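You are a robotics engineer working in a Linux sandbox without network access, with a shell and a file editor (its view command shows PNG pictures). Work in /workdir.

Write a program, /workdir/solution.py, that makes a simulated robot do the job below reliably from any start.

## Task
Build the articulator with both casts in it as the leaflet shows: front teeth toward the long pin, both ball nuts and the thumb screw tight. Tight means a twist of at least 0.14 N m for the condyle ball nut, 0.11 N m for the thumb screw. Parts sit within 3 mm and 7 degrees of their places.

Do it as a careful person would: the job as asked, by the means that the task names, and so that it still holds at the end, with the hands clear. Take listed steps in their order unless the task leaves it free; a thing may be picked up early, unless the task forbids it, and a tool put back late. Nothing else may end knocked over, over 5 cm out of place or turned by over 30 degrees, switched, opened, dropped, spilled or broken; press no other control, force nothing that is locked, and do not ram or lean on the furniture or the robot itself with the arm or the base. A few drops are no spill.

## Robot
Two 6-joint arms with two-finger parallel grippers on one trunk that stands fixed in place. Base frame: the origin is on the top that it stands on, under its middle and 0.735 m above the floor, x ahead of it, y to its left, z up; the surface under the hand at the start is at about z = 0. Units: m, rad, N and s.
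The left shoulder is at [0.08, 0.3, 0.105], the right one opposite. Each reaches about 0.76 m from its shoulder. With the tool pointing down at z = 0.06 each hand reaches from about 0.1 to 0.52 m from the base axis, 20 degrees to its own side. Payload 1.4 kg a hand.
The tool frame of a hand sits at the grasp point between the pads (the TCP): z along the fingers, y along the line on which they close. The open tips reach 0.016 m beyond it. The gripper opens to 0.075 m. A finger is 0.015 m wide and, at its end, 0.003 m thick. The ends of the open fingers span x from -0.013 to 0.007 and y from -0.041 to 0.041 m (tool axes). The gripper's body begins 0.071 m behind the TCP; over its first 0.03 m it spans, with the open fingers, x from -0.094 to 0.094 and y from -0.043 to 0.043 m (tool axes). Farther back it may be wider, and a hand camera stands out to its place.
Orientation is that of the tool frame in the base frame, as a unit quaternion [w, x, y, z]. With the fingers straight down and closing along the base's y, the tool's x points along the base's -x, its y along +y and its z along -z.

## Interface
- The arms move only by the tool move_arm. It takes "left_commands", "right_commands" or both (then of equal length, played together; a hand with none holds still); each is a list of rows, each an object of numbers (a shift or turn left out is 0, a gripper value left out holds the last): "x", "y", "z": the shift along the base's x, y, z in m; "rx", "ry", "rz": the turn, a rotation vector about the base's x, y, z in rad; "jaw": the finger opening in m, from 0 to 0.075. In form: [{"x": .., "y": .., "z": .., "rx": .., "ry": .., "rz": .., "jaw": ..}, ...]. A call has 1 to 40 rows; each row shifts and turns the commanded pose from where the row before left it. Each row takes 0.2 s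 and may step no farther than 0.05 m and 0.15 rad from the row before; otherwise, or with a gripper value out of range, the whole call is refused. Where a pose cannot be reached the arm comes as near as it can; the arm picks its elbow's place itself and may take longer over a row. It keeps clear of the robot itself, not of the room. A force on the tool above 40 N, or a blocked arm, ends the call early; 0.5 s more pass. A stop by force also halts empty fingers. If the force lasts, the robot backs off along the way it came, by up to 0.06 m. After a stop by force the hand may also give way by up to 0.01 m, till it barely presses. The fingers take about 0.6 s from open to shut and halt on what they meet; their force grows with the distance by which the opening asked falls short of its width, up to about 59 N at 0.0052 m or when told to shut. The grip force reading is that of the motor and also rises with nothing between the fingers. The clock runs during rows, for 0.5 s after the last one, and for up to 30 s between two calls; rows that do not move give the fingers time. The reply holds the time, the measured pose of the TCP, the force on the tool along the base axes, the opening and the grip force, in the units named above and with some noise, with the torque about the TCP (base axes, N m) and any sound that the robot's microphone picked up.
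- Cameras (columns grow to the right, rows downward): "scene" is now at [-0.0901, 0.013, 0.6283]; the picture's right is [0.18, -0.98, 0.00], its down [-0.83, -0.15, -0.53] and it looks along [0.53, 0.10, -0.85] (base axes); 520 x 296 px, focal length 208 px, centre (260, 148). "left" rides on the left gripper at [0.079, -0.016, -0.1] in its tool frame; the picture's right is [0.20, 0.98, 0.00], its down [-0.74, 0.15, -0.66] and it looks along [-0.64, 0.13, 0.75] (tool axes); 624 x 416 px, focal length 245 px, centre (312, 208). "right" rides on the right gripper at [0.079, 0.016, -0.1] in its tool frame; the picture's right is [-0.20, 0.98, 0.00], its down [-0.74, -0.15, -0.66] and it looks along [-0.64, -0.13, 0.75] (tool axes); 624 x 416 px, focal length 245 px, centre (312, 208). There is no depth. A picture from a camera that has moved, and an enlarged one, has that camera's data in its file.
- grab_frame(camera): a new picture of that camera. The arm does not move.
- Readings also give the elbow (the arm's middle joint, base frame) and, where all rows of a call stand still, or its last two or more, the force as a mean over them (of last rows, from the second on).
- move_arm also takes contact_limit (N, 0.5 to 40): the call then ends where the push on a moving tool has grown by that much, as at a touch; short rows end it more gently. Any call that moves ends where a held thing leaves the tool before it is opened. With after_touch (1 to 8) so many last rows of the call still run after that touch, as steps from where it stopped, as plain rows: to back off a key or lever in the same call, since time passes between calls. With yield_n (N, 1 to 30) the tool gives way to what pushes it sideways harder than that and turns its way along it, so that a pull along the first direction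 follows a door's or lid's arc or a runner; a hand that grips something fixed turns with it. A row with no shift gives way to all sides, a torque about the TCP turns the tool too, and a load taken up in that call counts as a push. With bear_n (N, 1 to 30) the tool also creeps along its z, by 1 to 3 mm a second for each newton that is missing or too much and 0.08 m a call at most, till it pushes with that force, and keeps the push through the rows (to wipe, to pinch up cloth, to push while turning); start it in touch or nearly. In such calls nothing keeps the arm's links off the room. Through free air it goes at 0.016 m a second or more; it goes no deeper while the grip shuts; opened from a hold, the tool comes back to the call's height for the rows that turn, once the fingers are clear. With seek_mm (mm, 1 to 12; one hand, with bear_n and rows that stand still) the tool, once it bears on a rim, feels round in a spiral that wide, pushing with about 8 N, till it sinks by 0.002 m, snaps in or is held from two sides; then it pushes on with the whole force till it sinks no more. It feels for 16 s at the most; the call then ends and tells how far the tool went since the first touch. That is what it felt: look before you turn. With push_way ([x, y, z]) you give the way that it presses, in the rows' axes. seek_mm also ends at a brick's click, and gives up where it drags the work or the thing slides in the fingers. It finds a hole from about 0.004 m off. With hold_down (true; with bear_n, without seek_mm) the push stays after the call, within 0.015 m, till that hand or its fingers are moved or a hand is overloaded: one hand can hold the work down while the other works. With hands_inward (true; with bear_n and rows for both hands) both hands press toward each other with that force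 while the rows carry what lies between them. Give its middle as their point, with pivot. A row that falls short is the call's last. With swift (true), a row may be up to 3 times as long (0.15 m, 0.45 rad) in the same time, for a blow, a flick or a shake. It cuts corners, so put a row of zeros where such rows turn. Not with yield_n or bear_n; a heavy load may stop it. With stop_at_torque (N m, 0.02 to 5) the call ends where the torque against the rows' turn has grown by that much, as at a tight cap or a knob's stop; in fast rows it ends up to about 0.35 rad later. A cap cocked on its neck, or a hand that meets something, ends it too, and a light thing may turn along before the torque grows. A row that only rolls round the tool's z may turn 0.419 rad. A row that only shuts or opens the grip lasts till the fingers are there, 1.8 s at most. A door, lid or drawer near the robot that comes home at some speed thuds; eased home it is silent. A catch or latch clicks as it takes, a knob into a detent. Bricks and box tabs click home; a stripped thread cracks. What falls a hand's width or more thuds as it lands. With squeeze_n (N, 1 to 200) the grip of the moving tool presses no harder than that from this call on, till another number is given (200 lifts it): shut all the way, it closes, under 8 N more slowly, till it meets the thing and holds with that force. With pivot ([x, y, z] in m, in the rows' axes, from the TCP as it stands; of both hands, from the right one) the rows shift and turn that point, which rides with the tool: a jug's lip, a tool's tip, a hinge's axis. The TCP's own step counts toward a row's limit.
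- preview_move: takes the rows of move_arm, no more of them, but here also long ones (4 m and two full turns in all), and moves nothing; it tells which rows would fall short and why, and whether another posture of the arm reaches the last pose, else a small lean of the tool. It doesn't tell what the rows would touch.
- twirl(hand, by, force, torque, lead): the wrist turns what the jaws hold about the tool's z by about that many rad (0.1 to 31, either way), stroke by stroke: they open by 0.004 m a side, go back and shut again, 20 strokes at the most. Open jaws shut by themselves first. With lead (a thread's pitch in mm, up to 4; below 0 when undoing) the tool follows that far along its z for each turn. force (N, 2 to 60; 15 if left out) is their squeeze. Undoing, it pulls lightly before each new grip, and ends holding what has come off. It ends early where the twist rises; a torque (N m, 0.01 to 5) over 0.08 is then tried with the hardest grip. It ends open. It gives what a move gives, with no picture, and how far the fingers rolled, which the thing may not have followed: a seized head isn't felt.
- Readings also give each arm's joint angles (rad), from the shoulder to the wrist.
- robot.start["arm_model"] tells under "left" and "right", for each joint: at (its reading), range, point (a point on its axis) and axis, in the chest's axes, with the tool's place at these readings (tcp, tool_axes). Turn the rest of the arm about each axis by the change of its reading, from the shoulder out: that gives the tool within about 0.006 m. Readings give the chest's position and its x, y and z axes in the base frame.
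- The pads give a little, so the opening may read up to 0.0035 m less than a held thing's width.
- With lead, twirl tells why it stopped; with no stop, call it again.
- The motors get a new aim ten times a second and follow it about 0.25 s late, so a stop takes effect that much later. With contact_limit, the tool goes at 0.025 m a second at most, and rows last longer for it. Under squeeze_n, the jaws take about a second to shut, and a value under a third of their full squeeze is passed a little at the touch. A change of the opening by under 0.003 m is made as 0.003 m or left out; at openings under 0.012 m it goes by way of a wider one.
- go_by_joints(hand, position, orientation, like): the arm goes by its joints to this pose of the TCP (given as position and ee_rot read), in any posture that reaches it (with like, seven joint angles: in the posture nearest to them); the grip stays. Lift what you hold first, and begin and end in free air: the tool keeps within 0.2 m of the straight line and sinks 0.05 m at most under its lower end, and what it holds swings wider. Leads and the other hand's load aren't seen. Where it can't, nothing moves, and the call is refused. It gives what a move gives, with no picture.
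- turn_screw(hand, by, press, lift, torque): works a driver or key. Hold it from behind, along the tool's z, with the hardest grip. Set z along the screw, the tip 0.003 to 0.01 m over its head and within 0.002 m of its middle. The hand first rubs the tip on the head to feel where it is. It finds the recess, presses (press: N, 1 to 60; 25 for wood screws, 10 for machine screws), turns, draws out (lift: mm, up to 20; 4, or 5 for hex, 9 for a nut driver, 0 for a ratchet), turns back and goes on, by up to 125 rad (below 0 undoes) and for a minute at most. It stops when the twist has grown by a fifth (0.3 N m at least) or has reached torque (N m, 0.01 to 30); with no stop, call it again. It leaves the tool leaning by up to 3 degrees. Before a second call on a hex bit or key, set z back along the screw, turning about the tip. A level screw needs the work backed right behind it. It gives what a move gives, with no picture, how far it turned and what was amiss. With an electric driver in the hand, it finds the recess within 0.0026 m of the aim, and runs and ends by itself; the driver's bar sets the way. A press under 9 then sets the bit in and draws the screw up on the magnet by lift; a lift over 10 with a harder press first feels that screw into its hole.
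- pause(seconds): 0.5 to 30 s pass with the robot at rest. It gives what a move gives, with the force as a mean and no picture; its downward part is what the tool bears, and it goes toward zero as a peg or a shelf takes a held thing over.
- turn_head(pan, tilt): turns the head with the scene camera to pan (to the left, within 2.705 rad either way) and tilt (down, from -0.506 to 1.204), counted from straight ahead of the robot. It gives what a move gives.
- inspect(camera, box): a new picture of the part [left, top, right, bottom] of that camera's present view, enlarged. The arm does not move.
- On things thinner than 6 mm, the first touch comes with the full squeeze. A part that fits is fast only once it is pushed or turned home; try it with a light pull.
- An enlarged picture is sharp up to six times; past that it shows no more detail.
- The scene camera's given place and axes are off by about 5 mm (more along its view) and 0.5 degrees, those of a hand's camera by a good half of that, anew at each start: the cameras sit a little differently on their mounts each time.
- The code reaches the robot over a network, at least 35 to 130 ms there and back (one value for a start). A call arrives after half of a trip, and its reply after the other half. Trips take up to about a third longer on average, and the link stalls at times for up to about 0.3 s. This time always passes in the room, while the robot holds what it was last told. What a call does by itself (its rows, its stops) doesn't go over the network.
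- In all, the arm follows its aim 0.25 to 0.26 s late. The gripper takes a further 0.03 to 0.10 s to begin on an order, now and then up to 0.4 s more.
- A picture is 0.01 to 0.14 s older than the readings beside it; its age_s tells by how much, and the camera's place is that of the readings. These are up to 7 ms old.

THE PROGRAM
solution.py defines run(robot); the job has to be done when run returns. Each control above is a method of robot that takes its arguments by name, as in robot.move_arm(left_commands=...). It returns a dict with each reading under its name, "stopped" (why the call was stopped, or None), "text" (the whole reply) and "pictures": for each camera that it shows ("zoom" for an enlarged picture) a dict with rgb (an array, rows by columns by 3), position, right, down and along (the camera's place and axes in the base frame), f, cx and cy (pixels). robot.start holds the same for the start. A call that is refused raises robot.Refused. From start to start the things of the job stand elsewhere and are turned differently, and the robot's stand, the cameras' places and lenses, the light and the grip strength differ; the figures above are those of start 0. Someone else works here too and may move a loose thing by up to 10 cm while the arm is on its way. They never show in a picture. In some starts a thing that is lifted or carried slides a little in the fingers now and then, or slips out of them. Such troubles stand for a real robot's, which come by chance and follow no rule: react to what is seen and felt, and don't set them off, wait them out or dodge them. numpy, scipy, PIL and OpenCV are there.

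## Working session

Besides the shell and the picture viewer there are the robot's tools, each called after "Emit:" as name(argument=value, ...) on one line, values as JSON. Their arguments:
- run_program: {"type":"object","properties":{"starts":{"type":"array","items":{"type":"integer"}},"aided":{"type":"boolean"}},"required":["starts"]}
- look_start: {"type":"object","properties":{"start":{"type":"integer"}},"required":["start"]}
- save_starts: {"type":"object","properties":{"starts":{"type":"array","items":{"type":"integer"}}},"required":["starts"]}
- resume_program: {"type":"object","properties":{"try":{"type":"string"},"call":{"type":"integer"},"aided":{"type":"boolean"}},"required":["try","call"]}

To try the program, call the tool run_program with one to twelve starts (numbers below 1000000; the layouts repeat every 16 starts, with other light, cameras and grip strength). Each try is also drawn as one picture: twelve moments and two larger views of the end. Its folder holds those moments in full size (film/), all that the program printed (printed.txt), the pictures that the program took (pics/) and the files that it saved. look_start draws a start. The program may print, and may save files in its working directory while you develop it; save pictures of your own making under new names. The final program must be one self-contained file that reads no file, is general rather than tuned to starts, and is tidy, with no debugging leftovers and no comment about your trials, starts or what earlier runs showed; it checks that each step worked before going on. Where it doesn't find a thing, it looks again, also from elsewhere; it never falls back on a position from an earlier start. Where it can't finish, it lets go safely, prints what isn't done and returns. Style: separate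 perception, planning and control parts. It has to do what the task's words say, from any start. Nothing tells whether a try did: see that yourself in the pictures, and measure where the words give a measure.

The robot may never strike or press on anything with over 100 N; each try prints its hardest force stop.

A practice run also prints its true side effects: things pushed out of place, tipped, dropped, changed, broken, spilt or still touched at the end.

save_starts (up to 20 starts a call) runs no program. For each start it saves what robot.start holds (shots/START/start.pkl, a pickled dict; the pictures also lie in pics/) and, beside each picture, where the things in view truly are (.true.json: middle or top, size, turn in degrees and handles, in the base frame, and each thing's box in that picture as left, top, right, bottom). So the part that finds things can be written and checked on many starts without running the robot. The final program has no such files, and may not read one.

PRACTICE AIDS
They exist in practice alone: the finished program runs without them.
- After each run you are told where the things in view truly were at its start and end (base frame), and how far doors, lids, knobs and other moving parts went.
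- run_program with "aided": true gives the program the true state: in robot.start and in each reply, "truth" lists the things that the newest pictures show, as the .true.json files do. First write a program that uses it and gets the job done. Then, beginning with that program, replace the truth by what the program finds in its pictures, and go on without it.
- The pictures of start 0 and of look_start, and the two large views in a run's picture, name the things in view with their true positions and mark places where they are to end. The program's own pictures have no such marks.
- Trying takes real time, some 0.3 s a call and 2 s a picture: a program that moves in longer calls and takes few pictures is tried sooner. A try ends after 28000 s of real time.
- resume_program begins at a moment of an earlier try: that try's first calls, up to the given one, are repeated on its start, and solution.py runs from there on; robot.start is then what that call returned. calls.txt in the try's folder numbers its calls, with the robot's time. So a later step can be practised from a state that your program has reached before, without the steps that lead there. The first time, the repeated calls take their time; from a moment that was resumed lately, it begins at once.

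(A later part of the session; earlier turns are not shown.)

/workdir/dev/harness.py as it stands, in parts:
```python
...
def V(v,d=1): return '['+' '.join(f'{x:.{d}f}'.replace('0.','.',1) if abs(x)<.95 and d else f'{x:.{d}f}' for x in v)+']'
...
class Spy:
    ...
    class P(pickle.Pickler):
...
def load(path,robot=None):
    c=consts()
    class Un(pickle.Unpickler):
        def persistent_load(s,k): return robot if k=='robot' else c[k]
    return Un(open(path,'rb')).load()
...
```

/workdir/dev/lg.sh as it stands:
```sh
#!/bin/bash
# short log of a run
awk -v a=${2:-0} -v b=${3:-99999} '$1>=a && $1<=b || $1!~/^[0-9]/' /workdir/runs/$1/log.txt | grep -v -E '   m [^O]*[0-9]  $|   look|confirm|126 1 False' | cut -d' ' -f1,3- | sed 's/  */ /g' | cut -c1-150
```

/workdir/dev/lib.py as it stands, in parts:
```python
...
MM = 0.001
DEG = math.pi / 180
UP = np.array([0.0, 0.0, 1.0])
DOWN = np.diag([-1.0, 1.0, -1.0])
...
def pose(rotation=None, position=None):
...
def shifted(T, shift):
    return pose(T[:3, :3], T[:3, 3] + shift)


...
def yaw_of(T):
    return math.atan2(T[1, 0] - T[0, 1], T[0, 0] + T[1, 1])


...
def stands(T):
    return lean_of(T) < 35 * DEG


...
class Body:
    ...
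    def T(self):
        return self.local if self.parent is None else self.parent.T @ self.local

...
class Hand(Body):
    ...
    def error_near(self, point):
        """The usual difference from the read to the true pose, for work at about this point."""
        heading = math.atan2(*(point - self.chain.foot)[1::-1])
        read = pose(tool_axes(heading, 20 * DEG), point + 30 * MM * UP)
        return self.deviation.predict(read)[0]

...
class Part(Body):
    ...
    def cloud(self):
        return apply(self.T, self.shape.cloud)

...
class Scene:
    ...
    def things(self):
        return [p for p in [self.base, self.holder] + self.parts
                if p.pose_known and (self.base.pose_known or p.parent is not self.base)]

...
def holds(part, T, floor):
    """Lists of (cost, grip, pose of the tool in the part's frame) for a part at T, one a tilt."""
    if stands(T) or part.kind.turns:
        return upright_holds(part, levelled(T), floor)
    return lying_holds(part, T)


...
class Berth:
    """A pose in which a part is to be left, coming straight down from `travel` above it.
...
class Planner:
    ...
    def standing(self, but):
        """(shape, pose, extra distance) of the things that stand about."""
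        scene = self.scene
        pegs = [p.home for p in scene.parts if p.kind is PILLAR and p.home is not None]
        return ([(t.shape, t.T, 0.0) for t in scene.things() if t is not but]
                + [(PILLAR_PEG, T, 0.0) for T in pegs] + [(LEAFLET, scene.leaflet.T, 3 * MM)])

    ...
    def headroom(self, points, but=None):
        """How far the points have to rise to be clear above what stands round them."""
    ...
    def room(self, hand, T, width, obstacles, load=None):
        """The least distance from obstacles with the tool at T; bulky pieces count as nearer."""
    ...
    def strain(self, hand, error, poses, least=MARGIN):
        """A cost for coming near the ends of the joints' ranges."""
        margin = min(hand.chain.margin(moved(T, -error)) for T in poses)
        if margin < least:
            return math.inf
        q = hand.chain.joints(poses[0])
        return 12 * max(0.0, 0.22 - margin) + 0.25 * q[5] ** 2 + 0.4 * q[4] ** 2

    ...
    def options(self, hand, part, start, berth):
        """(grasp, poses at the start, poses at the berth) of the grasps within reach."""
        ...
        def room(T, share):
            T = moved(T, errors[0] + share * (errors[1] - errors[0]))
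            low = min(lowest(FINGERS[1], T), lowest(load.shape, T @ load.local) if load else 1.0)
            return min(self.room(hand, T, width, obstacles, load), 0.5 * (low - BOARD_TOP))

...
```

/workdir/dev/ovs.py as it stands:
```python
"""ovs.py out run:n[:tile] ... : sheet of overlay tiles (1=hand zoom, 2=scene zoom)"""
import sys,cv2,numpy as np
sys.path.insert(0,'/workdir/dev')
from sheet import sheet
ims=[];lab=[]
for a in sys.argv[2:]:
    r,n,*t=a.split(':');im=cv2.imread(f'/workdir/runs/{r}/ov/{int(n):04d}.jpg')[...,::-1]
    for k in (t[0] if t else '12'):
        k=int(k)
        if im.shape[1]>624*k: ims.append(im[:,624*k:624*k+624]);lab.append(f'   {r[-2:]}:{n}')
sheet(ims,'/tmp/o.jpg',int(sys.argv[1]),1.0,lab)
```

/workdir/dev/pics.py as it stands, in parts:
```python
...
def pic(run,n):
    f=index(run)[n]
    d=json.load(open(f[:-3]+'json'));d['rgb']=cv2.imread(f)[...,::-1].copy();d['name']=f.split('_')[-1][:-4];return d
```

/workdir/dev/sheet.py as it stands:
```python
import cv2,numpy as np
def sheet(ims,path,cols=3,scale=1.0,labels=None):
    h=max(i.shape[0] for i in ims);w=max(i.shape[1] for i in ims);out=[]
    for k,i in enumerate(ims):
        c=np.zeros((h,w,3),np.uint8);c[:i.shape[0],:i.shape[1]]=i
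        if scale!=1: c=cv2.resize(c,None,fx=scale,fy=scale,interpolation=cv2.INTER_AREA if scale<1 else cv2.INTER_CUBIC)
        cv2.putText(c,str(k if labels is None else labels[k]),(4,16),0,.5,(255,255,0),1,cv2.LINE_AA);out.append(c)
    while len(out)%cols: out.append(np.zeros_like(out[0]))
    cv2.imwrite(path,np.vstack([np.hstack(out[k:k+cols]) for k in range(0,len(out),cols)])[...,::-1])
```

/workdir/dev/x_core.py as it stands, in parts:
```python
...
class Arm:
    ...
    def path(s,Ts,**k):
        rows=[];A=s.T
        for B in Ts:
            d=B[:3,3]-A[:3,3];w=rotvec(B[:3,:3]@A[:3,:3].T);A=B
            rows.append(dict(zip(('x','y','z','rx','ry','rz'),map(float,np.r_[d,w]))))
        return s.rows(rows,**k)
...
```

```bash
cd /workdir/dev; export OMP_NUM_THREADS=1 OPENBLAS_NUM_THREADS=1; cat > t_why.py <<'E'
from harness import *
class R:
    n=0
    def preview_move(s,**k): R.n+=1;return {'text':''}
for a in sys.argv[1:]:
    run,n=a.split(':')
    J,_,(p,f)=load(f'/workdir/runs/031_start{run}/ck/{int(n):04d}.pkl',R());P=J.planner;S=J.scene
    print('==',run,p.name,V(p.middle*1e3,0),V(p.T[:3,2],2),'yaw %.0f'%(yaw_of(p.T)/DEG),'stands',stands(p.T),'base',V(S.base.position*1e3,0),'%.0f'%(yaw_of(S.base.T)/DEG))
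    names=[t.name for t in S.things() if t is not p];obs=P.standing(p);names+=['peg']*(len(obs)-len(names))
    seat=Berth(S.seat(p),p.kind.travel)
    for h in S.hands:
        err=h.error_near(p.position);out=[]
        lift=max(P.LIFT,P.headroom(p.cloud(),p))
        for group in holds(p,p.T,S.floor):
            for cost,grip,hold in group:
                poses=[p.T@hold,shifted(p.T@hold,lift*UP)]
                st=P.strain(h,err,poses)
                if st<math.inf:
                    rs=[min(P.room(h,T,grip.width+7*MM,[o]) for T in poses) for o in obs]
                    i=int(np.argmin(rs))
                    out.append((rs[i]*1e3,names[i],math.acos(-poses[0][2,2])/DEG,yaw_of(poses[0]@pose(DOWN))/DEG,grip.width*1e3,st))
        out.sort(key=lambda o:-o[0])
        print(h.side,'lift %.0f'%(lift*1e3),len(out),'reachable; direct options',len(list(P.options(h,p,p.T,seat))))
        for o in out[:3]: print('   room %.1f %s tilt %.0f heading %.0f w %.0f strain %.2f'%o)
E
python3 t_why.py 97:792 93:853 91:170 94:1469 88:992; grep -n "def stands" -A14 src/*.py | cut -d- -f3- | head -40
```

```text
== 97 wax bite [401 159 22] [-.18 .14 0.97] yaw 30 stands True base [356 78 8] -5
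left lift 105 12 reachable; direct options 24
   room 0.8 upper cast tilt 33 heading -61 w 60 strain 0.14
   room -4.7 upper cast tilt 38 heading -61 w 60 strain 0.17
   room -4.9 ball nut tilt 28 heading -60 w 60 strain 0.13
right lift 105 0 reachable; direct options 0
== 93 wax bite [272 189 14] [-.00 .00 1.00] yaw 79 stands True base [332 135 8] 6
left lift 49 12 reachable; direct options 24
   room -0.3 base tilt 10 heading -11 w 60 strain 0.02
   room -0.6 upper cast tilt 20 heading -11 w 60 strain 0.03
   room -0.6 upper cast tilt 15 heading -11 w 60 strain 0.02
right lift 49 0 reachable; direct options 0
== 91 cross bar [361 192 26] [-.03 .18 0.98] yaw 20 stands True base [322 155 8] 7
left lift 25 12 reachable; direct options 26
   room -9.6 base tilt 40 heading -70 w 24 strain 0.41
   room -12.8 base tilt 35 heading -70 w 24 strain 0.36
   room -14.3 lower cast tilt 45 heading -70 w 24 strain 0.47
right lift 25 1 reachable; direct options 2
   room -4.4 base tilt 45 heading 109 w 24 strain 0.81
== 94 incisal pin [224 182 13] [.55 -.84 .03] yaw -57 stands False base [333 163 9] 7
left lift 131 24 reachable; direct options 8
   room 0.6 base tilt 45 heading -57 w 8 strain 1.71
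   room -4.0 upper arm tilt 45 heading -57 w 8 strain 0.66
   room -12.0 upper arm tilt 40 heading -57 w 8 strain 1.35
right lift 131 10 reachable; direct options 32
   room -24.3 upper arm tilt 35 heading 123 w 8 strain 1.92
   room -26.1 upper arm tilt 45 heading 123 w 15 strain 0.47
   room -27.2 upper arm tilt 40 heading 123 w 8 strain 0.34
== 88 upper cast [320 222 24] [-.46 -.05 .89] yaw 10 stands True base [335 107 9] -0
left lift 25 0 reachable; direct options 0
right lift 25 0 reachable; direct options 0
src/a_geometry.py:119:def stands(T):
    return lean_of(T) < 35 * DEG


def upright(T):
    return pose(rot_z(yaw_of(T)), T[:3, 3])


def levelled(T):
    """The pose, taken as upright if it nearly is."""
    return upright(T) if lean_of(T) < 3 * DEG else T


def spread(shift, turn):
    """A covariance from standard deviations in mm and degrees (one number or three each)."""
```

```bash
cd /workdir/dev; for r in 97 93 91 94 88 89 92; do ls ../runs/031_start$r/ov | tr '\n' ' ' | tail -c 200; echo; done; ./lg.sh 031_start97 740 800
```

```text
g 0725.jpg 0729.jpg 0733.jpg 0737.jpg 0741.jpg 0747.jpg 0751.jpg 0757.jpg 0769.jpg 0775.jpg 0779.jpg 0782.jpg 0786.jpg 0791.jpg 0877.jpg 0963.jpg 1045.jpg 1127.jpg 1209.jpg 1295.jpg 1377.jpg 1459.jpg 
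g 0781.jpg 0785.jpg 0790.jpg 0796.jpg 0800.jpg 0804.jpg 0808.jpg 0814.jpg 0817.jpg 0830.jpg 0835.jpg 0839.jpg 0843.jpg 0852.jpg 0930.jpg 1008.jpg 1086.jpg 1168.jpg 1246.jpg 1324.jpg 1402.jpg 1480.jpg 
g 0106.jpg 0110.jpg 0114.jpg 0118.jpg 0122.jpg 0126.jpg 0130.jpg 0134.jpg 0140.jpg 0148.jpg 0153.jpg 0156.jpg 0160.jpg 0169.jpg 0245.jpg 0321.jpg 0397.jpg 0473.jpg 0549.jpg 0625.jpg 0701.jpg 0773.jpg 
g 1397.jpg 1402.jpg 1406.jpg 1412.jpg 1416.jpg 1420.jpg 1424.jpg 1428.jpg 1435.jpg 1444.jpg 1449.jpg 1453.jpg 1457.jpg 1467.jpg 1698.jpg 1933.jpg 2168.jpg 2403.jpg 2638.jpg 2825.jpg 3060.jpg 3295.jpg 
g 0901.jpg 0905.jpg 0910.jpg 0914.jpg 0920.jpg 0928.jpg 0932.jpg 0935.jpg 0939.jpg 0948.jpg 0956.jpg 0971.jpg 0975.jpg 0979.jpg 0988.jpg 1061.jpg 1136.jpg 1209.jpg 1272.jpg 1340.jpg 1414.jpg 1489.jpg 
g 0040.jpg 0044.jpg 0048.jpg 0052.jpg 0056.jpg 0060.jpg 0064.jpg 0068.jpg 0074.jpg 0082.jpg 0086.jpg 0090.jpg 0094.jpg 0103.jpg 0885.jpg 1668.jpg 2458.jpg 3267.jpg 4071.jpg 4879.jpg 5687.jpg 6496.jpg 
g 0263.jpg 0284.jpg 0303.jpg 0325.jpg 0342.jpg 0350.jpg 0370.jpg 0388.jpg 0404.jpg 0412.jpg 0416.jpg 0419.jpg 0423.jpg 0433.jpg 0859.jpg 1272.jpg 1684.jpg 2100.jpg 2524.jpg 2952.jpg 3381.jpg 3813.jpg 
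757 == after place lower cast [.1 .9 .3 .2 .3 .5]
757 == checkpoint pick wax bite
766 grasp left tilt 20 heading -95 width 60/74 0s
786 == checkpoint place wax bite
787 m l=20 [-12.5 48.0 81.3 -.6 -1.5 -.4] F [-0 0 2] T 0.01 w 44.0 0 stopped in row 13 (left hand): the held thing left the tool; the commanded pose i
787 !! Trying again: the wax bite slipped out of the fingers.
787 == checkpoint recover 
792 verified [0.98 0.99] [402 158 16] [-.2 .1 1.0]
792 search wax bite [.91 .90 .90 .28 .24] True [401 159 22][-.2 .1 1.0]
792 == checkpoint pick wax bite
```

```bash
cd /workdir/dev; cat > sh2.py <<'E'
"""sh2.py cols scale run:n ... raw pictures"""
import sys;sys.path.insert(0,'/workdir/dev')
from pics import *
from sheet import sheet
A=[a.split(':') for a in sys.argv[3:]]
sheet([(((pic(r,int(n))['rgb']/255.)**.75)*255).astype(np.uint8)[::-1,::-1] for r,n in A],'/tmp/o.jpg',int(sys.argv[1]),float(sys.argv[2]),[f'{r[-2:]}:{n}' for r,n in A])
E
python3 sh2.py 3 0.85 031_start97:792 031_start93:853 031_start91:170 031_start94:1468 031_start88:989 031_start92:434 031_start97:791 031_start94:1467 031_start89:103; cat pics.py
```

```text
import json,glob,cv2,functools,os,numpy as np
@functools.cache
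def index(run):
    fs=sorted(glob.glob(f'/workdir/runs/{run}/pics/*.png'),key=lambda f:int(os.path.basename(f).split('_')[0]))
    fs=[f for f in fs if not os.path.basename(f).startswith('000_')]
    ns=[int(l.split()[0]) for l in open(f'/workdir/runs/{run}/calls.txt') if 'grab_frame' in l or 'inspect' in l]
    return dict(zip(ns[::-1],fs[::-1]))
def pic(run,n):
    f=index(run)[n]
    d=json.load(open(f[:-3]+'json'));d['rgb']=cv2.imread(f)[...,::-1].copy();d['name']=f.split('_')[-1][:-4];return d
```

View /tmp/o.jpg

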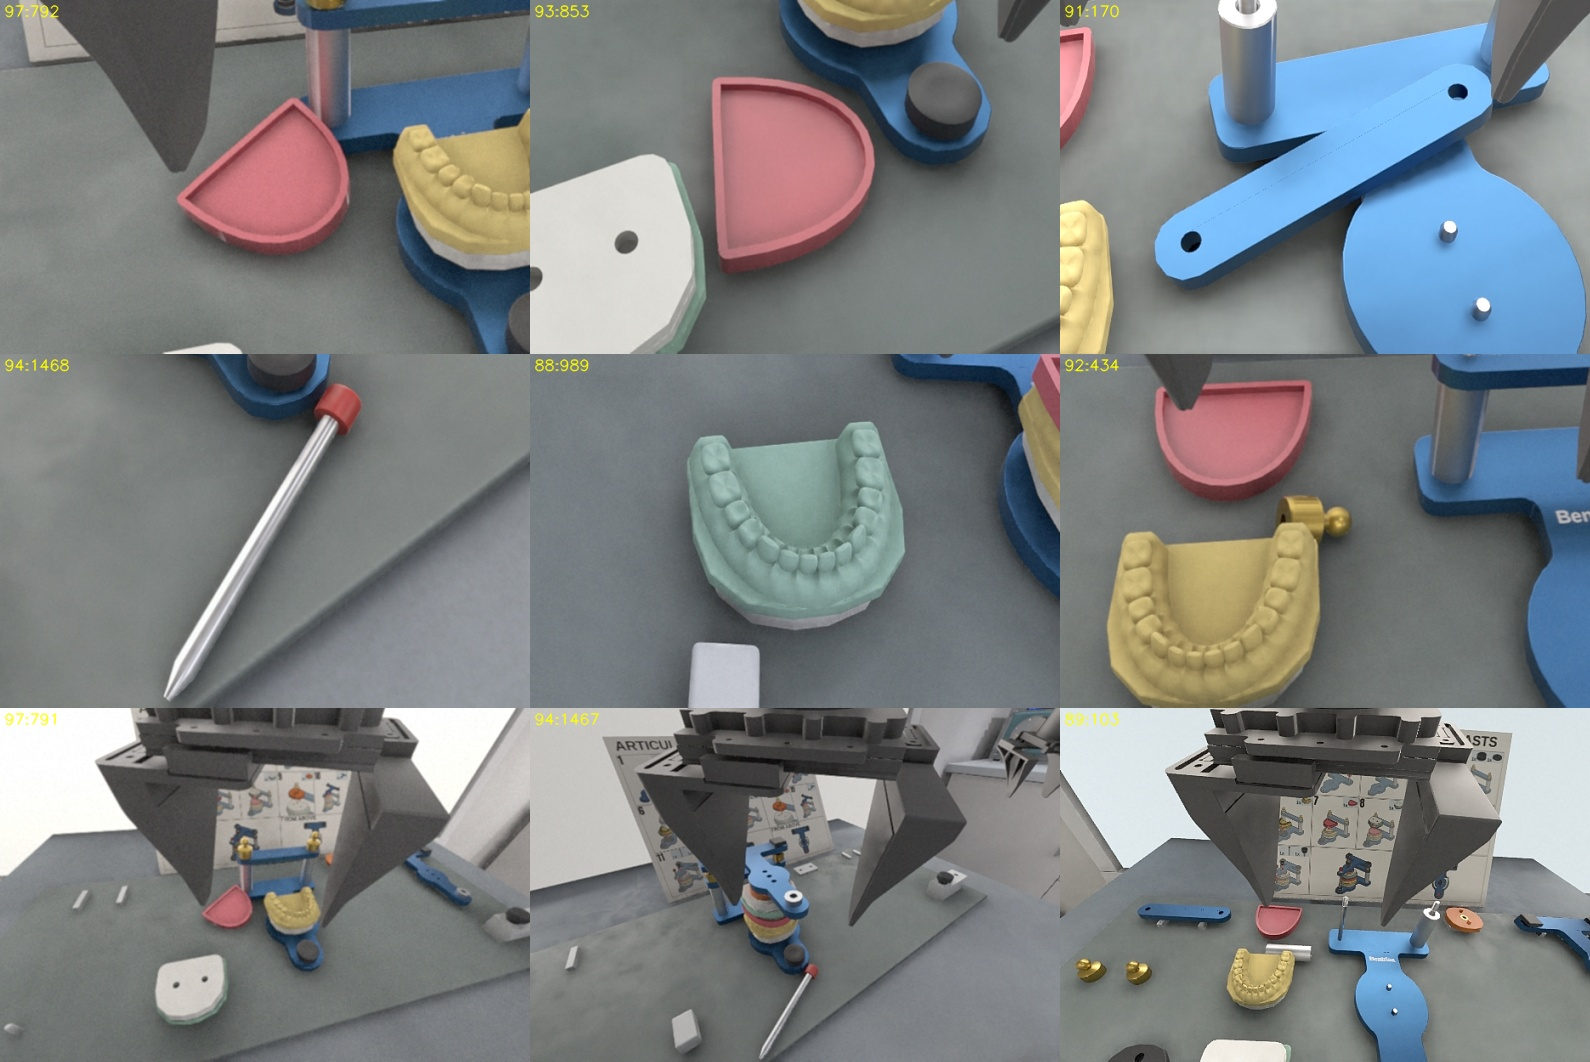

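```bash
cd /workdir/dev; ./lg.sh 031_start89 94 890; echo; ./lg.sh 031_start92 424 865; echo; ./lg.sh 031_start90 500 99999 | grep -v verified | head -50; tail -1 ../runs/031_start90/log.txt | cut -c1-100
```

```text
94 == checkpoint place pillar
94 !! TEST DROP pillar
99 !! Trying again: the pillar slipped out of the fingers.
99 == checkpoint recover 
104 verified [.47 .51] [498 21 9] [.2 1.0 -.0]
105 verified [.49 .53] [489 24 17] [.2 1.0 -.0]
106 verified [.45 .33] [429 117 86] [.1 -.2 1.0]
106 search pillar [.54 .40 .21 0.98 .95 .62 .76 .74] False 
107 verified [.83 .89] [502 20 7] [.5 .8 -.3]
108 verified [.82 .88] [520 13 -10] [.2 1.0 .0]
108 search pillar [0.96 .93] True [517 44 -2][.5 .8 -.3]
108 == checkpoint pick pillar
881 !! Trying again: no hand can bring the pillar to its place.
881 == checkpoint recover 
886 verified [.74 .80] [501 15 5] [.4 .9 -.3]
887 verified [.40 .33] [483 -72 1] [.1 .0 1.0]
888 verified [.40 .33] [477 -65 10] [.0 .0 1.0]
889 verified [.25 .29] [399 -86 18] [.7 .7 -.0]
889 search pillar [.68 .66 .43 .64 .51 .44 .86 .56] True [513 40 -4][.4 .9 -.3]
890 verified [.53 .39] [512 -107 3] [-.3 .5 .8]

428 !! Trying again: the ball nut slipped out of the fingers.
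428 == checkpoint recover 
434 verified [.60 .62] [375 241 18] [.6 .8 -.0]
435 verified [.70 .71] [384 263 18] [.0 -1.0 .0]
435 search ball nut [.04 .75 .62 .25 .00] False 
436 verified [.75 .81] [371 252 30] [.8 .2 -.6]
436 search ball nut [.89 .00] True [382 255 22][.8 .2 -.6]
436 == checkpoint pick ball nut
855 !! Trying again: no hand can bring the ball nut to its place.
855 == checkpoint recover 
860 verified [.72 .78] [380 264 18] [.1 -1.0 -.0]
860 search ball nut [.21 .19 .67 .00 .00] True [383 249 18][.1 -1.0 -.0]
861 verified [.91 0.99] [382 261 20] [.3 -.9 -.3]
861 search ball nut [.85] True [386 248 16][.3 -.9 -.3]
861 == checkpoint pick ball nut

511 == after place ball nut [.2 -.1 6.4 -.2 -1.1 .0]
511 == checkpoint tighten ball nut
694 == after tighten ball nut [.5 .1 -.3 .8 -.4 .0]
694 == checkpoint pick incisal table
703 grasp left tilt 10 heading -61 width 28/42 2s
718 == checkpoint place incisal table
745 == after place incisal table [.1 .5 -.6 .1 -.0 .0]
745 == checkpoint pick lower plate
750 grasp left tilt 0 heading 102 width 46/60 0s
766 == checkpoint place lower plate
766 !! TEST DROP lower plate
771 !! Trying again: the lower plate slipped out of the fingers.
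771 == checkpoint recover 
779 search lower plate [.76 .74 .73 .50 .28] False 
781 search lower plate [.81 .80 .79] True [261 352 29][-.5 .5 .7]
781 == checkpoint pick lower plate
922 grasp left tilt 0 heading 54 width 46/60 via [292 60 7] [.0 .0 1.0] 4s
1038 !! Trying again: the lower plate doesn't go on.
1038 == checkpoint recover 
1191 m l=22 [33.7 114.4 99.0 10.4 -11.1 14.8] F [-3 1 -1] T -0.01 w 45.0 35 stopped in row 18 (left hand): the force on the tool passed its limit at 4
1192 m l=2 [-.2 -4.1 -1.6 -1.4 .3 -.1] F [-0 0 0] T 0.0 w 45.0 35 stops so far: 1, the hardest at 40 N
1193 m l=10 [1.8 -6.2 -2.2 -2.0 -.9 .0] F [1 -0 1] T -0.05 w 45.0 35 stops so far: 1, the hardest at 40 N
1197 m l=2 [.1 -.7 -2.2 -.2 -.3 .0] F [0 -0 -0] T 0.01 w 45.0 35 stops so far: 1, the hardest at 40 N
1198 m l=15 [-.2 -2.8 -3.4 -.2 .8 .3] F [3 -2 1] T -0.01 w 45.0 35 stops so far: 1, the hardest at 40 N
1202 m l=2 [-.3 .4 -.1 -.0 .1 .1] F [-2 3 -0] T 0.01 w 45.0 35 stops so far: 1, the hardest at 40 N
1203 m l=22 [-1.8 -.8 -.1 -.2 .2 -.7] F [-0 1 -0] T -0.04 w 45.0 35 stops so far: 1, the hardest at 40 N
1207 m l=2 [-.2 -.3 .1 .2 .0 .0] F [-1 0 0] T -0.03 w 45.0 35 stops so far: 1, the hardest at 40 N
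1208 m l=2 [.0 -.7 -1.3 -.4 .3 -.3] F [0 -1 0] T -0.05 w 45.0 35 stops so far: 1, the hardest at 40 N
1212 m l=6 [.5 -.2 8.9 -.0 -.5 .3] F [0 -1 6] T 0.08 w 45.0 36 stops so far: 1, the hardest at 40 N
1213 m l=2 [1.4 -2.0 8.8 -.5 -.9 .1] F [-0 -1 5] T -0.07 w 54.0 0 stops so far: 1, the hardest at 40 N
1214 m l=9 [-.1 .2 -2.9 .2 .4 .1] F [0 0 -1] T -0.04 w 54.0 0 stops so far: 1, the hardest at 40 N
1215 m r=2 [.0 .0 .0 .0 .0 .0] F [-0 0 -0] T -0.02 w 74.9 0 stops so far: 1, the hardest at 40 N
1216 m l=12 [2.3 -3.4 .8 -.4 -.1 .3] F [1 -1 1] T 0.05 w 74.9 0 stops so far: 1, the hardest at 40 N
1218 search base [1.00 0.99 0.99] True [322 166 55][.0 .0 1.0]
1220 search lower plate [.63 .63 .60] False 
1221 m l=7 [-2.0 3.2 -.6 .1 .2 .5] F [-1 3 -4] T 0.02 w 74.9 0 stops so far: 1, the hardest at 40 N
1223 search lower plate [.90 .88 .88 .86 .32] True [294 60 19][.0 .0 1.0]
1224 search lower plate [.90 .90 .89] False 
1224 == checkpoint pick lower plate
1225 m l=22 [-.8 -3.3 1.4 .1 .3 -.0] F [0 -2 -1] T 0.06 w 74.9 0 stops so far: 1, the hardest at 40 N
1229 grasp left tilt 20 heading -79 width 54/68 0s
1230 m l=30 [1.6 .6 1.0 .1 -.0 .3] F [1 0 2] T 0.0 w 68.0 0 stops so far: 1, the hardest at 40 N
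1233 m l=4 [1.7 .8 1.3 -.4 -.5 -.2] F [2 -1 2] T -0.03 w 68.0 0 stops so far: 1, the hardest at 40 N
1234 m l=11 [1.4 .8 -.8 -.1 -.2 -.1] F [1 -0 0] T -0.05 w 68.0 0 stops so far: 1, the hardest at 40 N
1235 m l=10 [-.6 1.6 -.4 .2 .1 -.0] F [-1 1 0] T 0.04 w 68.0 0 stops so far: 1, the hardest at 40 N
1236 m l=10 [.1 -.5 .5 -.3 .1 .1] F [-1 0 -0] T -0.02 w 68.0 0 stops so far: 1, the hardest at 40 N
1239 m l=10 [.2 -.3 -.2 -.1 .2 -.0] F [0 0 0] T 0.0 w 68.0 0 stops so far: 1, the hardest at 40 N
1242 m squeeze=40.0 l=2 [-.4 .0 -.1 -.0 .2 .1] F [-1 1 -0] T -0.02 w 52.9 37 stops so far: 1, the hardest at 40 N
1243 m l=5 [-.1 .9 -2.9 .4 .3 .0] F [-1 -0 -2] T 0.0 w 52.9 36 stops so far: 1, the hardest at 40 N
1245 == checkpoint place lower plate
4423 5678s    m l=12 [.9 -.0 4.5 -.2 -.5 .2] F [-0 0 3] T 0.01 w 45.4 35  stops so far: 1, the harde
```

```bash
cd /workdir/dev; cat src/f_search.py; grep -n "def support" -A50 src/d_tracker.py
```

```text
def resting(shift, turn, height=0.2, lean=0.1):
    """The covariance of a thing that stands on a level top."""
    return spread(np.array([shift, shift, height]), np.array([lean, lean, turn]))


def grid(frame, xs, ys, spacing):
    """Points of a level grid between two bounds each way, along the axes of a frame."""
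    axes = [np.linspace(a, b, 1 + round((b - a) / spacing)) for a, b in (xs, ys)]
    return apply(frame, [(x, y, 0) for x in axes[0] for y in axes[1]])


def stitched(whole, tiles):
    """One picture from enlarged parts of a whole one, with the exposure of that."""
    height, width = whole["rgb"].shape[:2]
    zoom = tiles[0]["f"] / whole["f"]
    centres = np.array([[t["cx"], t["cy"]] for t in tiles])
    centre = centres.max(0)
    corners = np.round(centre - centres).astype(int)
    rgb = np.zeros((corners[:, 1].max() + height, corners[:, 0].max() + width, 3), np.uint8)
    for tile, (x, y) in zip(tiles, corners):
        small = cv2.resize(tile["rgb"][..., :3], None, fx=1 / zoom, fy=1 / zoom,
                           interpolation=cv2.INTER_AREA)
        left, top = round(whole["cx"] - tile["cx"] / zoom), round(whole["cy"] - tile["cy"] / zoom)
        same = whole["rgb"][top:top + small.shape[0], left:left + small.shape[1], :3]
        gain = np.median((same + 1.0) / (small + 1.0))
        rgb[y:y + height, x:x + width] = np.minimum(tile["rgb"][..., :3] * gain + 0.5, 255)
    return dict(tiles[0], rgb=rgb, cx=centre[0], cy=centre[1])


class Search:
    """Looks for one body, which may bear riders, all over a region and in several attitudes."""

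    SPACING = 45 * MM
    TRIED = 6

    def __init__(self, view, body, colour, others, riders):
        self.view, self.body, self.colour = view, body, colour
        self.others, self.riders = others, riders
        self.robot = [b for b in others if b.cov is None and b not in view.camera.housing]

    def has_colour(self, point, reach):
        (pixel,), _ = self.view.project([point])
        left, top = np.maximum(pixel - reach, 0).astype(int)
        right, bottom = np.maximum(pixel + reach, 0).astype(int)
        patch = self.view.colour_map(self.colour)[top:bottom, left:right]
        return (patch > 0.6).sum() > (0.2 * reach) ** 2

    def guesses(self, places, attitudes):
        """(score, pose) of the best match near each place, for each attitude."""
        view, body = self.view, self.body
        for place in places:
            middle = place + apply(attitudes[0], body.shape.middle) * UP
            (pixel,), (depth,) = view.project([middle])
            per_metre = view.f / max(depth, 0.02)
            reach, radius = 0.6 * self.SPACING * per_metre, body.shape.radius * per_metre
            if depth < 0.05 or not view.inside(pixel, -reach):
                continue
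            if hidden(view.camera.position, middle[None], self.robot)[0]:
                continue
            if self.colour and not self.has_colour(middle, reach + radius / 3):
                continue
            scale = int(np.clip(round(radius / 16), 2, 5))
            for attitude in attitudes:
                centre = apply(attitude, body.shape.middle)
                level = place[2] + centre[2]
                body.local = shifted(attitude, view.on_level(pixel, level)[0] - centre)
                trace = Trace(view, body, [])
                if len(trace) < 15:
                    continue
                score, shifts = trace.shift_scores(reach, scale)
                score *= math.sqrt(min(1.0, len(trace) / 30))
                for _ in range(2):
                    best = np.unravel_index(np.argmax(score), score.shape)
                    there = view.on_level(pixel + shifts[best], level)[0]
                    yield score[best], shifted(attitude, there - centre)
                    score[np.linalg.norm(shifts - shifts[best], axis=2) < 8 * MM * per_metre] = -1

    def is_taken(self, T):
        middle = apply(T, self.body.shape.middle)
        return any(b.shape.distance(apply(inverse(b.T), [middle])) < 2 * MM for b in self.others)

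    def run(self, places, attitudes, cov):
        """The (agreement, pose, covariance) found, best first; the body is left as it was."""
        body, before = self.body, (self.body.local, self.body.cov)
        tried, found = [], []
        for _, T in sorted(self.guesses(places, attitudes), key=lambda g: -g[0]):
            if len(tried) == self.TRIED:
                break
            if sum(norm((T - other)[:3, 3]) < 6 * MM for other in tried) > 1 or self.is_taken(T):
                continue
            tried.append(T)
            body.local, body.cov = T, recast(cov, T[:3, :3])
            whole = [body] + self.riders
            fit = Fit([self.view], whole, self.others + whole, [body]).run()
            share, count = fit.agreement(body)
            if not self.riders:
                share *= ramp(count / max(1, sum(t.in_frame for t in fit.traces)), 0.1, 0.55)
            astray = cdist(places[:, :2], [apply(body.T, body.shape.middle)[:2]]).min()
            if count >= 20 and astray < self.SPACING and not self.is_taken(body.T):
                found.append((share, body.local, fit.cov_of(body)))
        body.local, body.cov = before
        return sorted(found, key=lambda f: -f[0])
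226:    def support(self):
227-        """How well each point lies on an edge of the picture, from 0 to 1."""
228-        return np.minimum(1.0, self.residuals(self.tolerance())[1] / 0.8)
229-
230-    def colour_fit(self):
231-        """Points just inside the outline, and the colours that they should have."""
232-        colour = self.body.shape.colour[self.index]
233-        inset = np.clip(1.5 * self.per_mm, 1.5, 6)[:, None] * self.normal
234-        inset[colour == COLOURS.index("hollow")] *= -1.5
235-        return self.pixels - inset, self.pixels + inset, colour
236-
237-    def hue(self):
238-        """For each point of a coloured solid, how well the picture shows that colour there."""
239-        inner, _, colour = self.colour_fit()
240-        last = COLOURS.index("dark" if stands(self.body.T) else "hollow")
241-        x, y = np.clip(np.round(inner).astype(int), 0, self.view.size - 1).T
242-        return np.array([self.view.colour_map(COLOURS[c])[row, column]
243-                         for c, row, column in zip(colour, y, x) if 0 < c < last])
244-
245-    def shift_scores(self, reach, scale):
246-        """How well the whole trace fits at each shift within reach: the scores and the shifts."""
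247-        n = int(math.ceil(reach / scale))
248-        pick = slice(None, None, max(1, len(self) // 100))
249-        span = np.arange(-n, n + 1)
250-
251-        def windows(image, pixels):
252-            x, y = np.round(pixels / scale).astype(int).T
253-            rows = np.clip(y[:, None] + span, 0, image.shape[0] - 1)
254-            columns = np.clip(x[:, None] + span, 0, image.shape[1] - 1)
255-            return image[rows[:, :, None], columns[:, None, :]]
256-
257-        nx, ny = self.normal[pick].T
258-        double = np.c_[nx * nx - ny * ny, 2 * nx * ny].astype(np.float32)
259-        edges = windows(self.view.edge_map(scale), self.pixels[pick])
260-        score = np.einsum("pijk,pk->ij", edges, double) / len(nx)
261-        inner, outer, colour = (a[pick] for a in self.colour_fit())
262-        colours = np.unique(colour[colour > 0])
263-        for c in colours:
264-            image = self.view.colour_map(COLOURS[c])[::scale, ::scale]
265-            own = colour == c
266-            fit = windows(image, inner[own]).sum(0)
267-            fit -= 0.7 * windows(image, outer[own & self.outline[pick]]).sum(0)
268-            score += 0.3 * fit / (max(3, own.sum()) * len(colours))
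269-        return score, np.stack(np.meshgrid(span, span), -1) * scale
270-
271-
272-class Fit:
273-    """Brings the poses of the free bodies, cameras among them, into accord with some views."""
274-
275-    def __init__(self, views, targets, screens, free):
276-        self.views, self.targets, self.screens = views, targets, screens
--
386:    def support(self, body):
387-        """The share of the body's expected edge points that were found, and their number."""
388-        values = [t.support() for t in self.traces if t.body is body]
389-        values = np.concatenate(values) if values else np.zeros(0)
390-        return (float(values.mean()) if len(values) else 0.0), len(values)
391-
392-    def evidence(self, body):
393-        """The support for a body's pose; a crease that doesn't show tells little against it."""
394-        found, expected = 0.0, 5.0
395-        for trace in (t for t in self.traces if t.body is body):
396-            support = trace.support()
397-            telling = np.where(trace.outline, 1, 0.3 + 0.7 * support)
398-            weight = body.shape.weight[trace.index] * telling
399-            found, expected = found + weight @ support, expected + weight.sum()
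400-        return found / expected
401-
402-    def agreement(self, body):
403-        """The support for a body, lowered where the pictures lack its colour, and the count."""
404-        share, count = self.support(body)
405-        hue = np.concatenate([t.hue() for t in self.traces if t.body is body] + [[]])
406-        return share * (ramp(hue.mean(), -0.3, 0.5) if len(hue) > 4 else 1.0), count
407-
408-    def cov_of(self, body):
409-        k = 6 * self.free.index(body)
410-        return self.cov[k:k + 6, k:k + 6]
411-
412-    def before(self, body):
413-        return self.prior[self.free.index(body)][0]
414-
415-    def restart(self, body):
416-        """Takes a body's present pose and covariance as what was known beforehand."""
417-        self.prior[self.free.index(body)] = (body.local.copy(), np.linalg.inv(body.cov))
418-
419-    def undo(self):
420-        for body, (local, _) in zip(self.free, self.prior):
421-            body.local = local.copy()
```

```bash
cd /workdir/runs; for d in */; do d=${d%/}; n=$(wc -l < $d/calls.txt 2>/dev/null); s=$(grep -c "slipped" $d/printed.txt 2>/dev/null); t=$(grep -c "TEST DROP" $d/printed.txt 2>/dev/null); echo "$d $n $s $t $(grep slipped $d/printed.txt | sed 's/.*again: the //; s/ slipped.*//' | tr '\n' ',')"; done | awk '$3>$4' ; ls | sed 's/_.*//' | uniq -c | awk '$1>2{printf "%s:%s ",$2,$1}'
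```

```text
019_start34 687 1 0 pillar,
022_start54 1221 2 1 cross bar,thumb screw,
022_start57 1322 3 2 cross bar,upper cast,upper plate,
022_start59 1373 2 0 pillar,lower cast,
023_start70 1329 4 3 cross bar,cross bar,incisal table,thumb screw,
029_start76 197 1 0 pillar,
031_start87 1496 3 2 pillar,lower cast,wax bite,
031_start88 1564 3 2 cross bar,ball nut,upper cast,
031_start97 1542 1 0 wax bite,
008:12 009:3 017:4 019:8 022:12 023:12 028:12 029:3 031:12 
```

```bash
cd /workdir/dev; awk '$1>=922 && $1<=1195' ../runs/031_start90/log.txt | grep -E "look|!!|catch|squeeze" | cut -c1-150 | awk 'NR<12 || NR%6==0'; ls ../runs/031_start90/ov | awk -F. '$1>775 && $1<1200' | tr '\n' ' '
```

```text
925 1124s   look l 2 0.90 [-.0 -1.5 .4]  
930 1132s   look l 2 0.91 [.1 -.8 .0]   base [1.3 -.1 .0]
935 1140s   look l 2 0.90 [-.1 -1.4 1.8]   base [1.5 .1 .0]
940 1148s   look l 2 0.90 [.1 -1.1 .6]   base [1.7 .3 .0]
941 1150s    m squeeze=40.0 l=2 [-.6 2.6 2.1 .5 .4 -.4] F [0 -1 5] T -0.02 w 45.0 34  
945 1153s   look l 2 0.93 [-1.3 .4 -1.6] load 0.84/411 mv 1.0,0.8  base [2.0 .4 .0]
949 1160s   look l 3 0.93 [1.6 -.6 -.3] load 0.86/533 mv 0.4,0.5 
955 1169s   look l 3 0.93 [.1 -.3 -.4] load 0.86/529 mv 0.0,0.2 
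959 1173s   look l 3 0.94 [.1 -.0 -.0] load 0.87/527 mv 0.1,0.1 
963 1176s   look l 3 0.92 [-.2 .1 .2] load 0.87/525 mv 0.2,0.2 
969 1184s   look l 3 0.93 [.2 -.3 -.1] load 0.86/530 mv 0.1,0.2 
973 1188s   look l 3 0.93 [-.5 -.0 .3] load 0.86/527 mv 0.1,0.1 
1000 1223s   look l 3 0.94 [.4 .2 .0] load 0.88/526 mv 0.1,0.0 
1029 1264s   look l 3 0.94 [.2 .0 -.2] load 0.88/525 mv 0.2,0.2 
1052 1295s   look l 3 0.91 [-.0 -.4 .2] load 0.89/509 mv 0.1,0.2  base [1.4 .8 .3]
1079 1330s   look l 3 0.91 [.3 .2 .2] load 0.88/515 mv 0.1,0.2  base [1.1 .6 .3]
1107 1362s   look l 3 0.91 [.3 .3 .1] load 0.89/509 mv 0.1,0.1 
1134 1393s   look l 3 0.92 [.0 .3 .5] load 0.88/508 mv 0.0,0.1 
1164 1426s   look l 3 0.90 [-.1 -.2 .0] load 0.87/423 mv 0.2,0.3  base [1.2 -.0 .5]
0776.jpg 0925.jpg 0930.jpg 0935.jpg 0940.jpg 0945.jpg 0949.jpg 0955.jpg 0959.jpg 0963.jpg 0969.jpg 0973.jpg 0977.jpg 0982.jpg 0986.jpg 0990.jpg 0996.jpg 1000.jpg 1004.jpg 1010.jpg 1015.jpg 1019.jpg 1023.jpg 1029.jpg 1033.jpg 1037.jpg 1044.jpg 1048.jpg 1052.jpg 1057.jpg 1061.jpg 1065.jpg 1071.jpg 1075.jpg 1079.jpg 1085.jpg 1089.jpg 1093.jpg 1097.jpg 1102.jpg 1107.jpg 1113.jpg 1117.jpg 1121.jpg 1125.jpg 1130.jpg 1134.jpg 1138.jpg 1144.jpg 1149.jpg 1154.jpg 1159.jpg 1164.jpg 1169.jpg 1174.jpg 1179.jpg 1184.jpg 1189.jpg 1196.jpg 
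```

```bash
cd /workdir/dev; python3 ovs.py 3 031_start90:945:01 031_start90:963:1 031_start90:1189:01 031_start90:1196:0; awk '$1>=955 && $1<=975' ../runs/031_start90/log.txt | cut -c1-130; awk '$1>=1184 && $1<=1191' ../runs/031_start90/log.txt | cut -c1-130
```

```text
955 1169s   look l 3 0.93 [.1 -.3 -.4] load 0.86/529 mv 0.0,0.2 
956 1173s    m l=10 [-.3 -.4 -.6 .1 -.1 .0] F [-2 2 -1] T -0.01 w 45.0 35  
959 1173s   look l 3 0.94 [.1 -.0 -.0] load 0.87/527 mv 0.1,0.1 
960 1176s    m l=12 [.4 -1.1 6.8 -.2 -.3 -.1] F [1 -1 4] T -0.05 w 45.0 35  
963 1176s   look l 3 0.92 [-.2 .1 .2] load 0.87/525 mv 0.2,0.2 
964 1179s    m l=3 [-.6 .4 -2.8 .2 .2 -.0] F [-1 1 -2] T -0.03 w 45.0 35  
965 1181s    m l=10 [.6 -.7 .0 .0 -.2 .1] F [-1 0 -0] T -0.03 w 45.0 35  
966 1184s    m l=10 [-.3 .0 .0 .1 .0 -.1] F [-2 1 -1] T 0.01 w 45.0 35  
969 1184s   look l 3 0.93 [.2 -.3 -.1] load 0.86/530 mv 0.1,0.2 
970 1188s    m l=12 [.7 -.7 6.7 -.3 -.3 -.1] F [1 -1 3] T -0.03 w 45.0 35  
973 1188s   look l 3 0.93 [-.5 -.0 .3] load 0.86/527 mv 0.1,0.1 
974 1196s    m l=34 [-.5 -1.1 7.0 -.5 -.3 -.0] F [0 1 4] T 0.02 w 45.0 34  
1184 1448s   look l 3 0.94 [.4 .4 -.3] load 0.86/540 mv 0.1,0.3 
1185 1450s    m l=2 [-.8 .1 -.9 -.0 .3 -.1] F [-1 -1 -1] T 0.03 w 45.0 35  
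1186 1451s    m l=2 [-.5 .3 -1.0 -.1 .2 .1] F [-1 -1 0] T 0.02 w 45.0 35  
1189 1451s   look l 3 0.94 [.2 .1 .1] load 0.86/540 mv 0.1,0.1  base [1.0 -.5 .6]
1190 1452s    m l=2 [.0 -.3 .3 .1 -.1 .0] F [-2 -0 -1] T 0.02 w 45.0 35  
1191 1457s    m l=22 [33.7 114.4 99.0 10.4 -11.1 14.8] F [-3 1 -1] T -0.01 w 45.0 35 stopped in row 18 (left hand): the force on t
```

View /tmp/o.jpg

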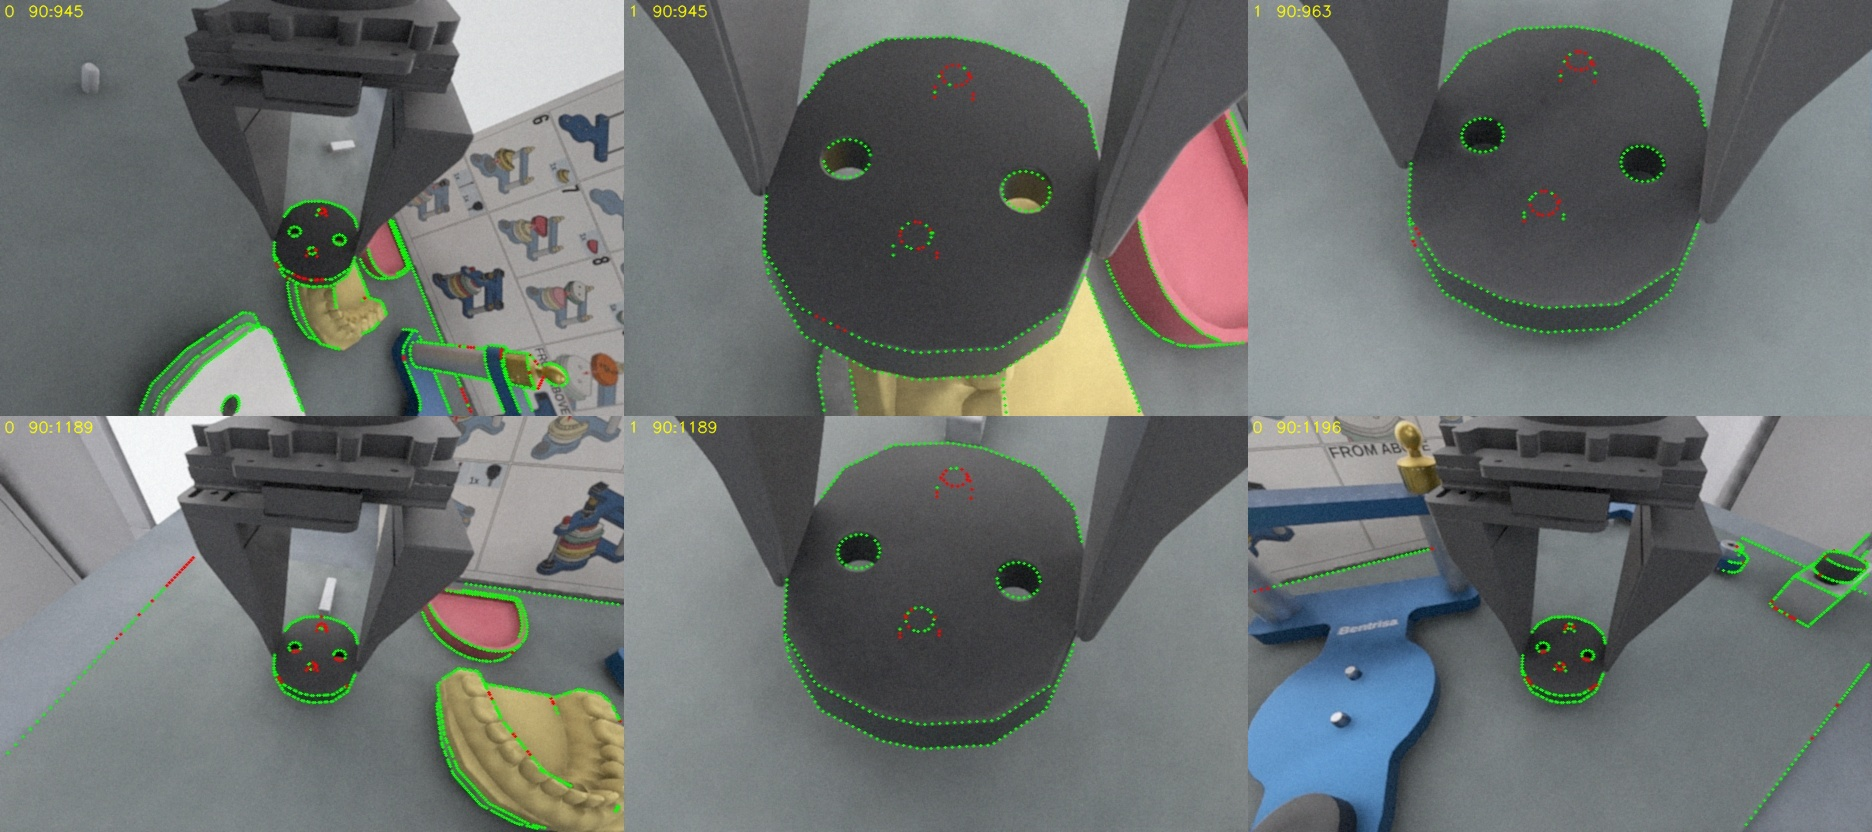

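```bash
cd /workdir/dev; for r in 79 87 95 96; do grep -E "(before|final) (incisal pin|thumb)" ../runs/031_start$r/log.txt; done; grep -n "shanks\|\.standing(\|grip\.x\|headroom(" src/*.py harness.py | cut -c1-140; cp -r src src_031
```

```text
1326 1986s before incisal pin [1.3 -2.0 .4 -1.3 -1.1 .0]
1326 1986s before thumb screw [.5 .5 .0 .9 .0 .0]
1327 1986s final incisal pin [1.2 -2.2 .4 -1.4 -1.0 .0]
1327 1986s final thumb screw [.4 .5 -.1 .8 .2 .0]
1495 2091s before incisal pin [-3.1 2.9 .9 1.3 1.9 .0]
1495 2091s before thumb screw [-.7 .4 .3 .8 1.2 .0]
1496 2091s final incisal pin [-3.1 4.3 1.0 1.7 2.0 .0]
1496 2091s final thumb screw [-.6 .4 .1 .7 1.4 .0]
1316 1927s before incisal pin [.9 -1.5 .2 -1.3 -.6 .0]
1316 1927s before thumb screw [-.7 .3 .4 .6 2.3 .0]
1317 1927s final incisal pin [1.3 -1.5 .3 -1.3 -.5 .0]
1317 1927s final thumb screw [-1.0 .2 .5 .6 2.3 .0]
1301 1956s before incisal pin [-.8 .6 .1 .0 .5 .0]
1301 1956s before thumb screw [.2 .1 .4 .3 .2 .0]
1302 1956s final incisal pin [-.0 -.3 .1 -.4 .3 .0]
1302 1956s final thumb screw [-.0 .0 .3 .2 .4 .0]
src/c_parts.py:175:    come to rest on a level top, and `tops` are points of it on which others can.  `shanks` are
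src/c_parts.py:181:                 tops=(), shanks=()):
src/c_parts.py:184:        self.grips, self.shanks = list(grips), list(shanks)
src/c_parts.py:242:           shanks=[Grip(7.8, z, 0, ALL_ROUND) for z in (70, 40)])
src/c_parts.py:245:             tips=(90, 67, 180), shanks=[Grip(5.8, 2, 0, ALL_ROUND)])
src/g_scene.py:432:        pinch = apply(T, [grip.x, 0, grip.z + grip.depth])
src/h_plan.py:33:    return pose(R, np.r_[[grip.x, 0] - reach * R[:2, 2], height])
src/h_plan.py:58:    for grip, tilt in itertools.product(part.kind.grips[:1] + part.kind.shanks,
src/h_plan.py:66:        yield [(abs(tilt) + 2 * (grip in part.kind.shanks), grip, inverse(T) @ tool)
src/h_plan.py:111:        return self.standing(hand.load) + [(b.shape, b.T, 10 * MM)
src/h_plan.py:114:    def headroom(self, points, but=None):
src/h_plan.py:180:        lift = max(self.LIFT, self.headroom(apply(start, part.shape.cloud), part))
src/h_plan.py:200:        things, crowdings, barred = self.standing(part), {}, {}
src/h_plan.py:227:        error, things = hand.error_near(berth.T[:3, 3]), self.standing(hand.load)
src/h_plan.py:264:                walls = self.headroom(apply(T, part.shape.cloud), part) - 10 * MM
src/h_plan.py:303:        things, drop = self.standing(part), -self.scene.height(part) * UP
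src/i_arm.py:117:        rise = max(least, self.planner.headroom(points, hand.load))
src/i_arm.py:130:        things = self.planner.standing(hand.load)
harness.py:38:            for i,g in enumerate(v.grips+v.shanks): d[f'{k}.g{i}']=g
```

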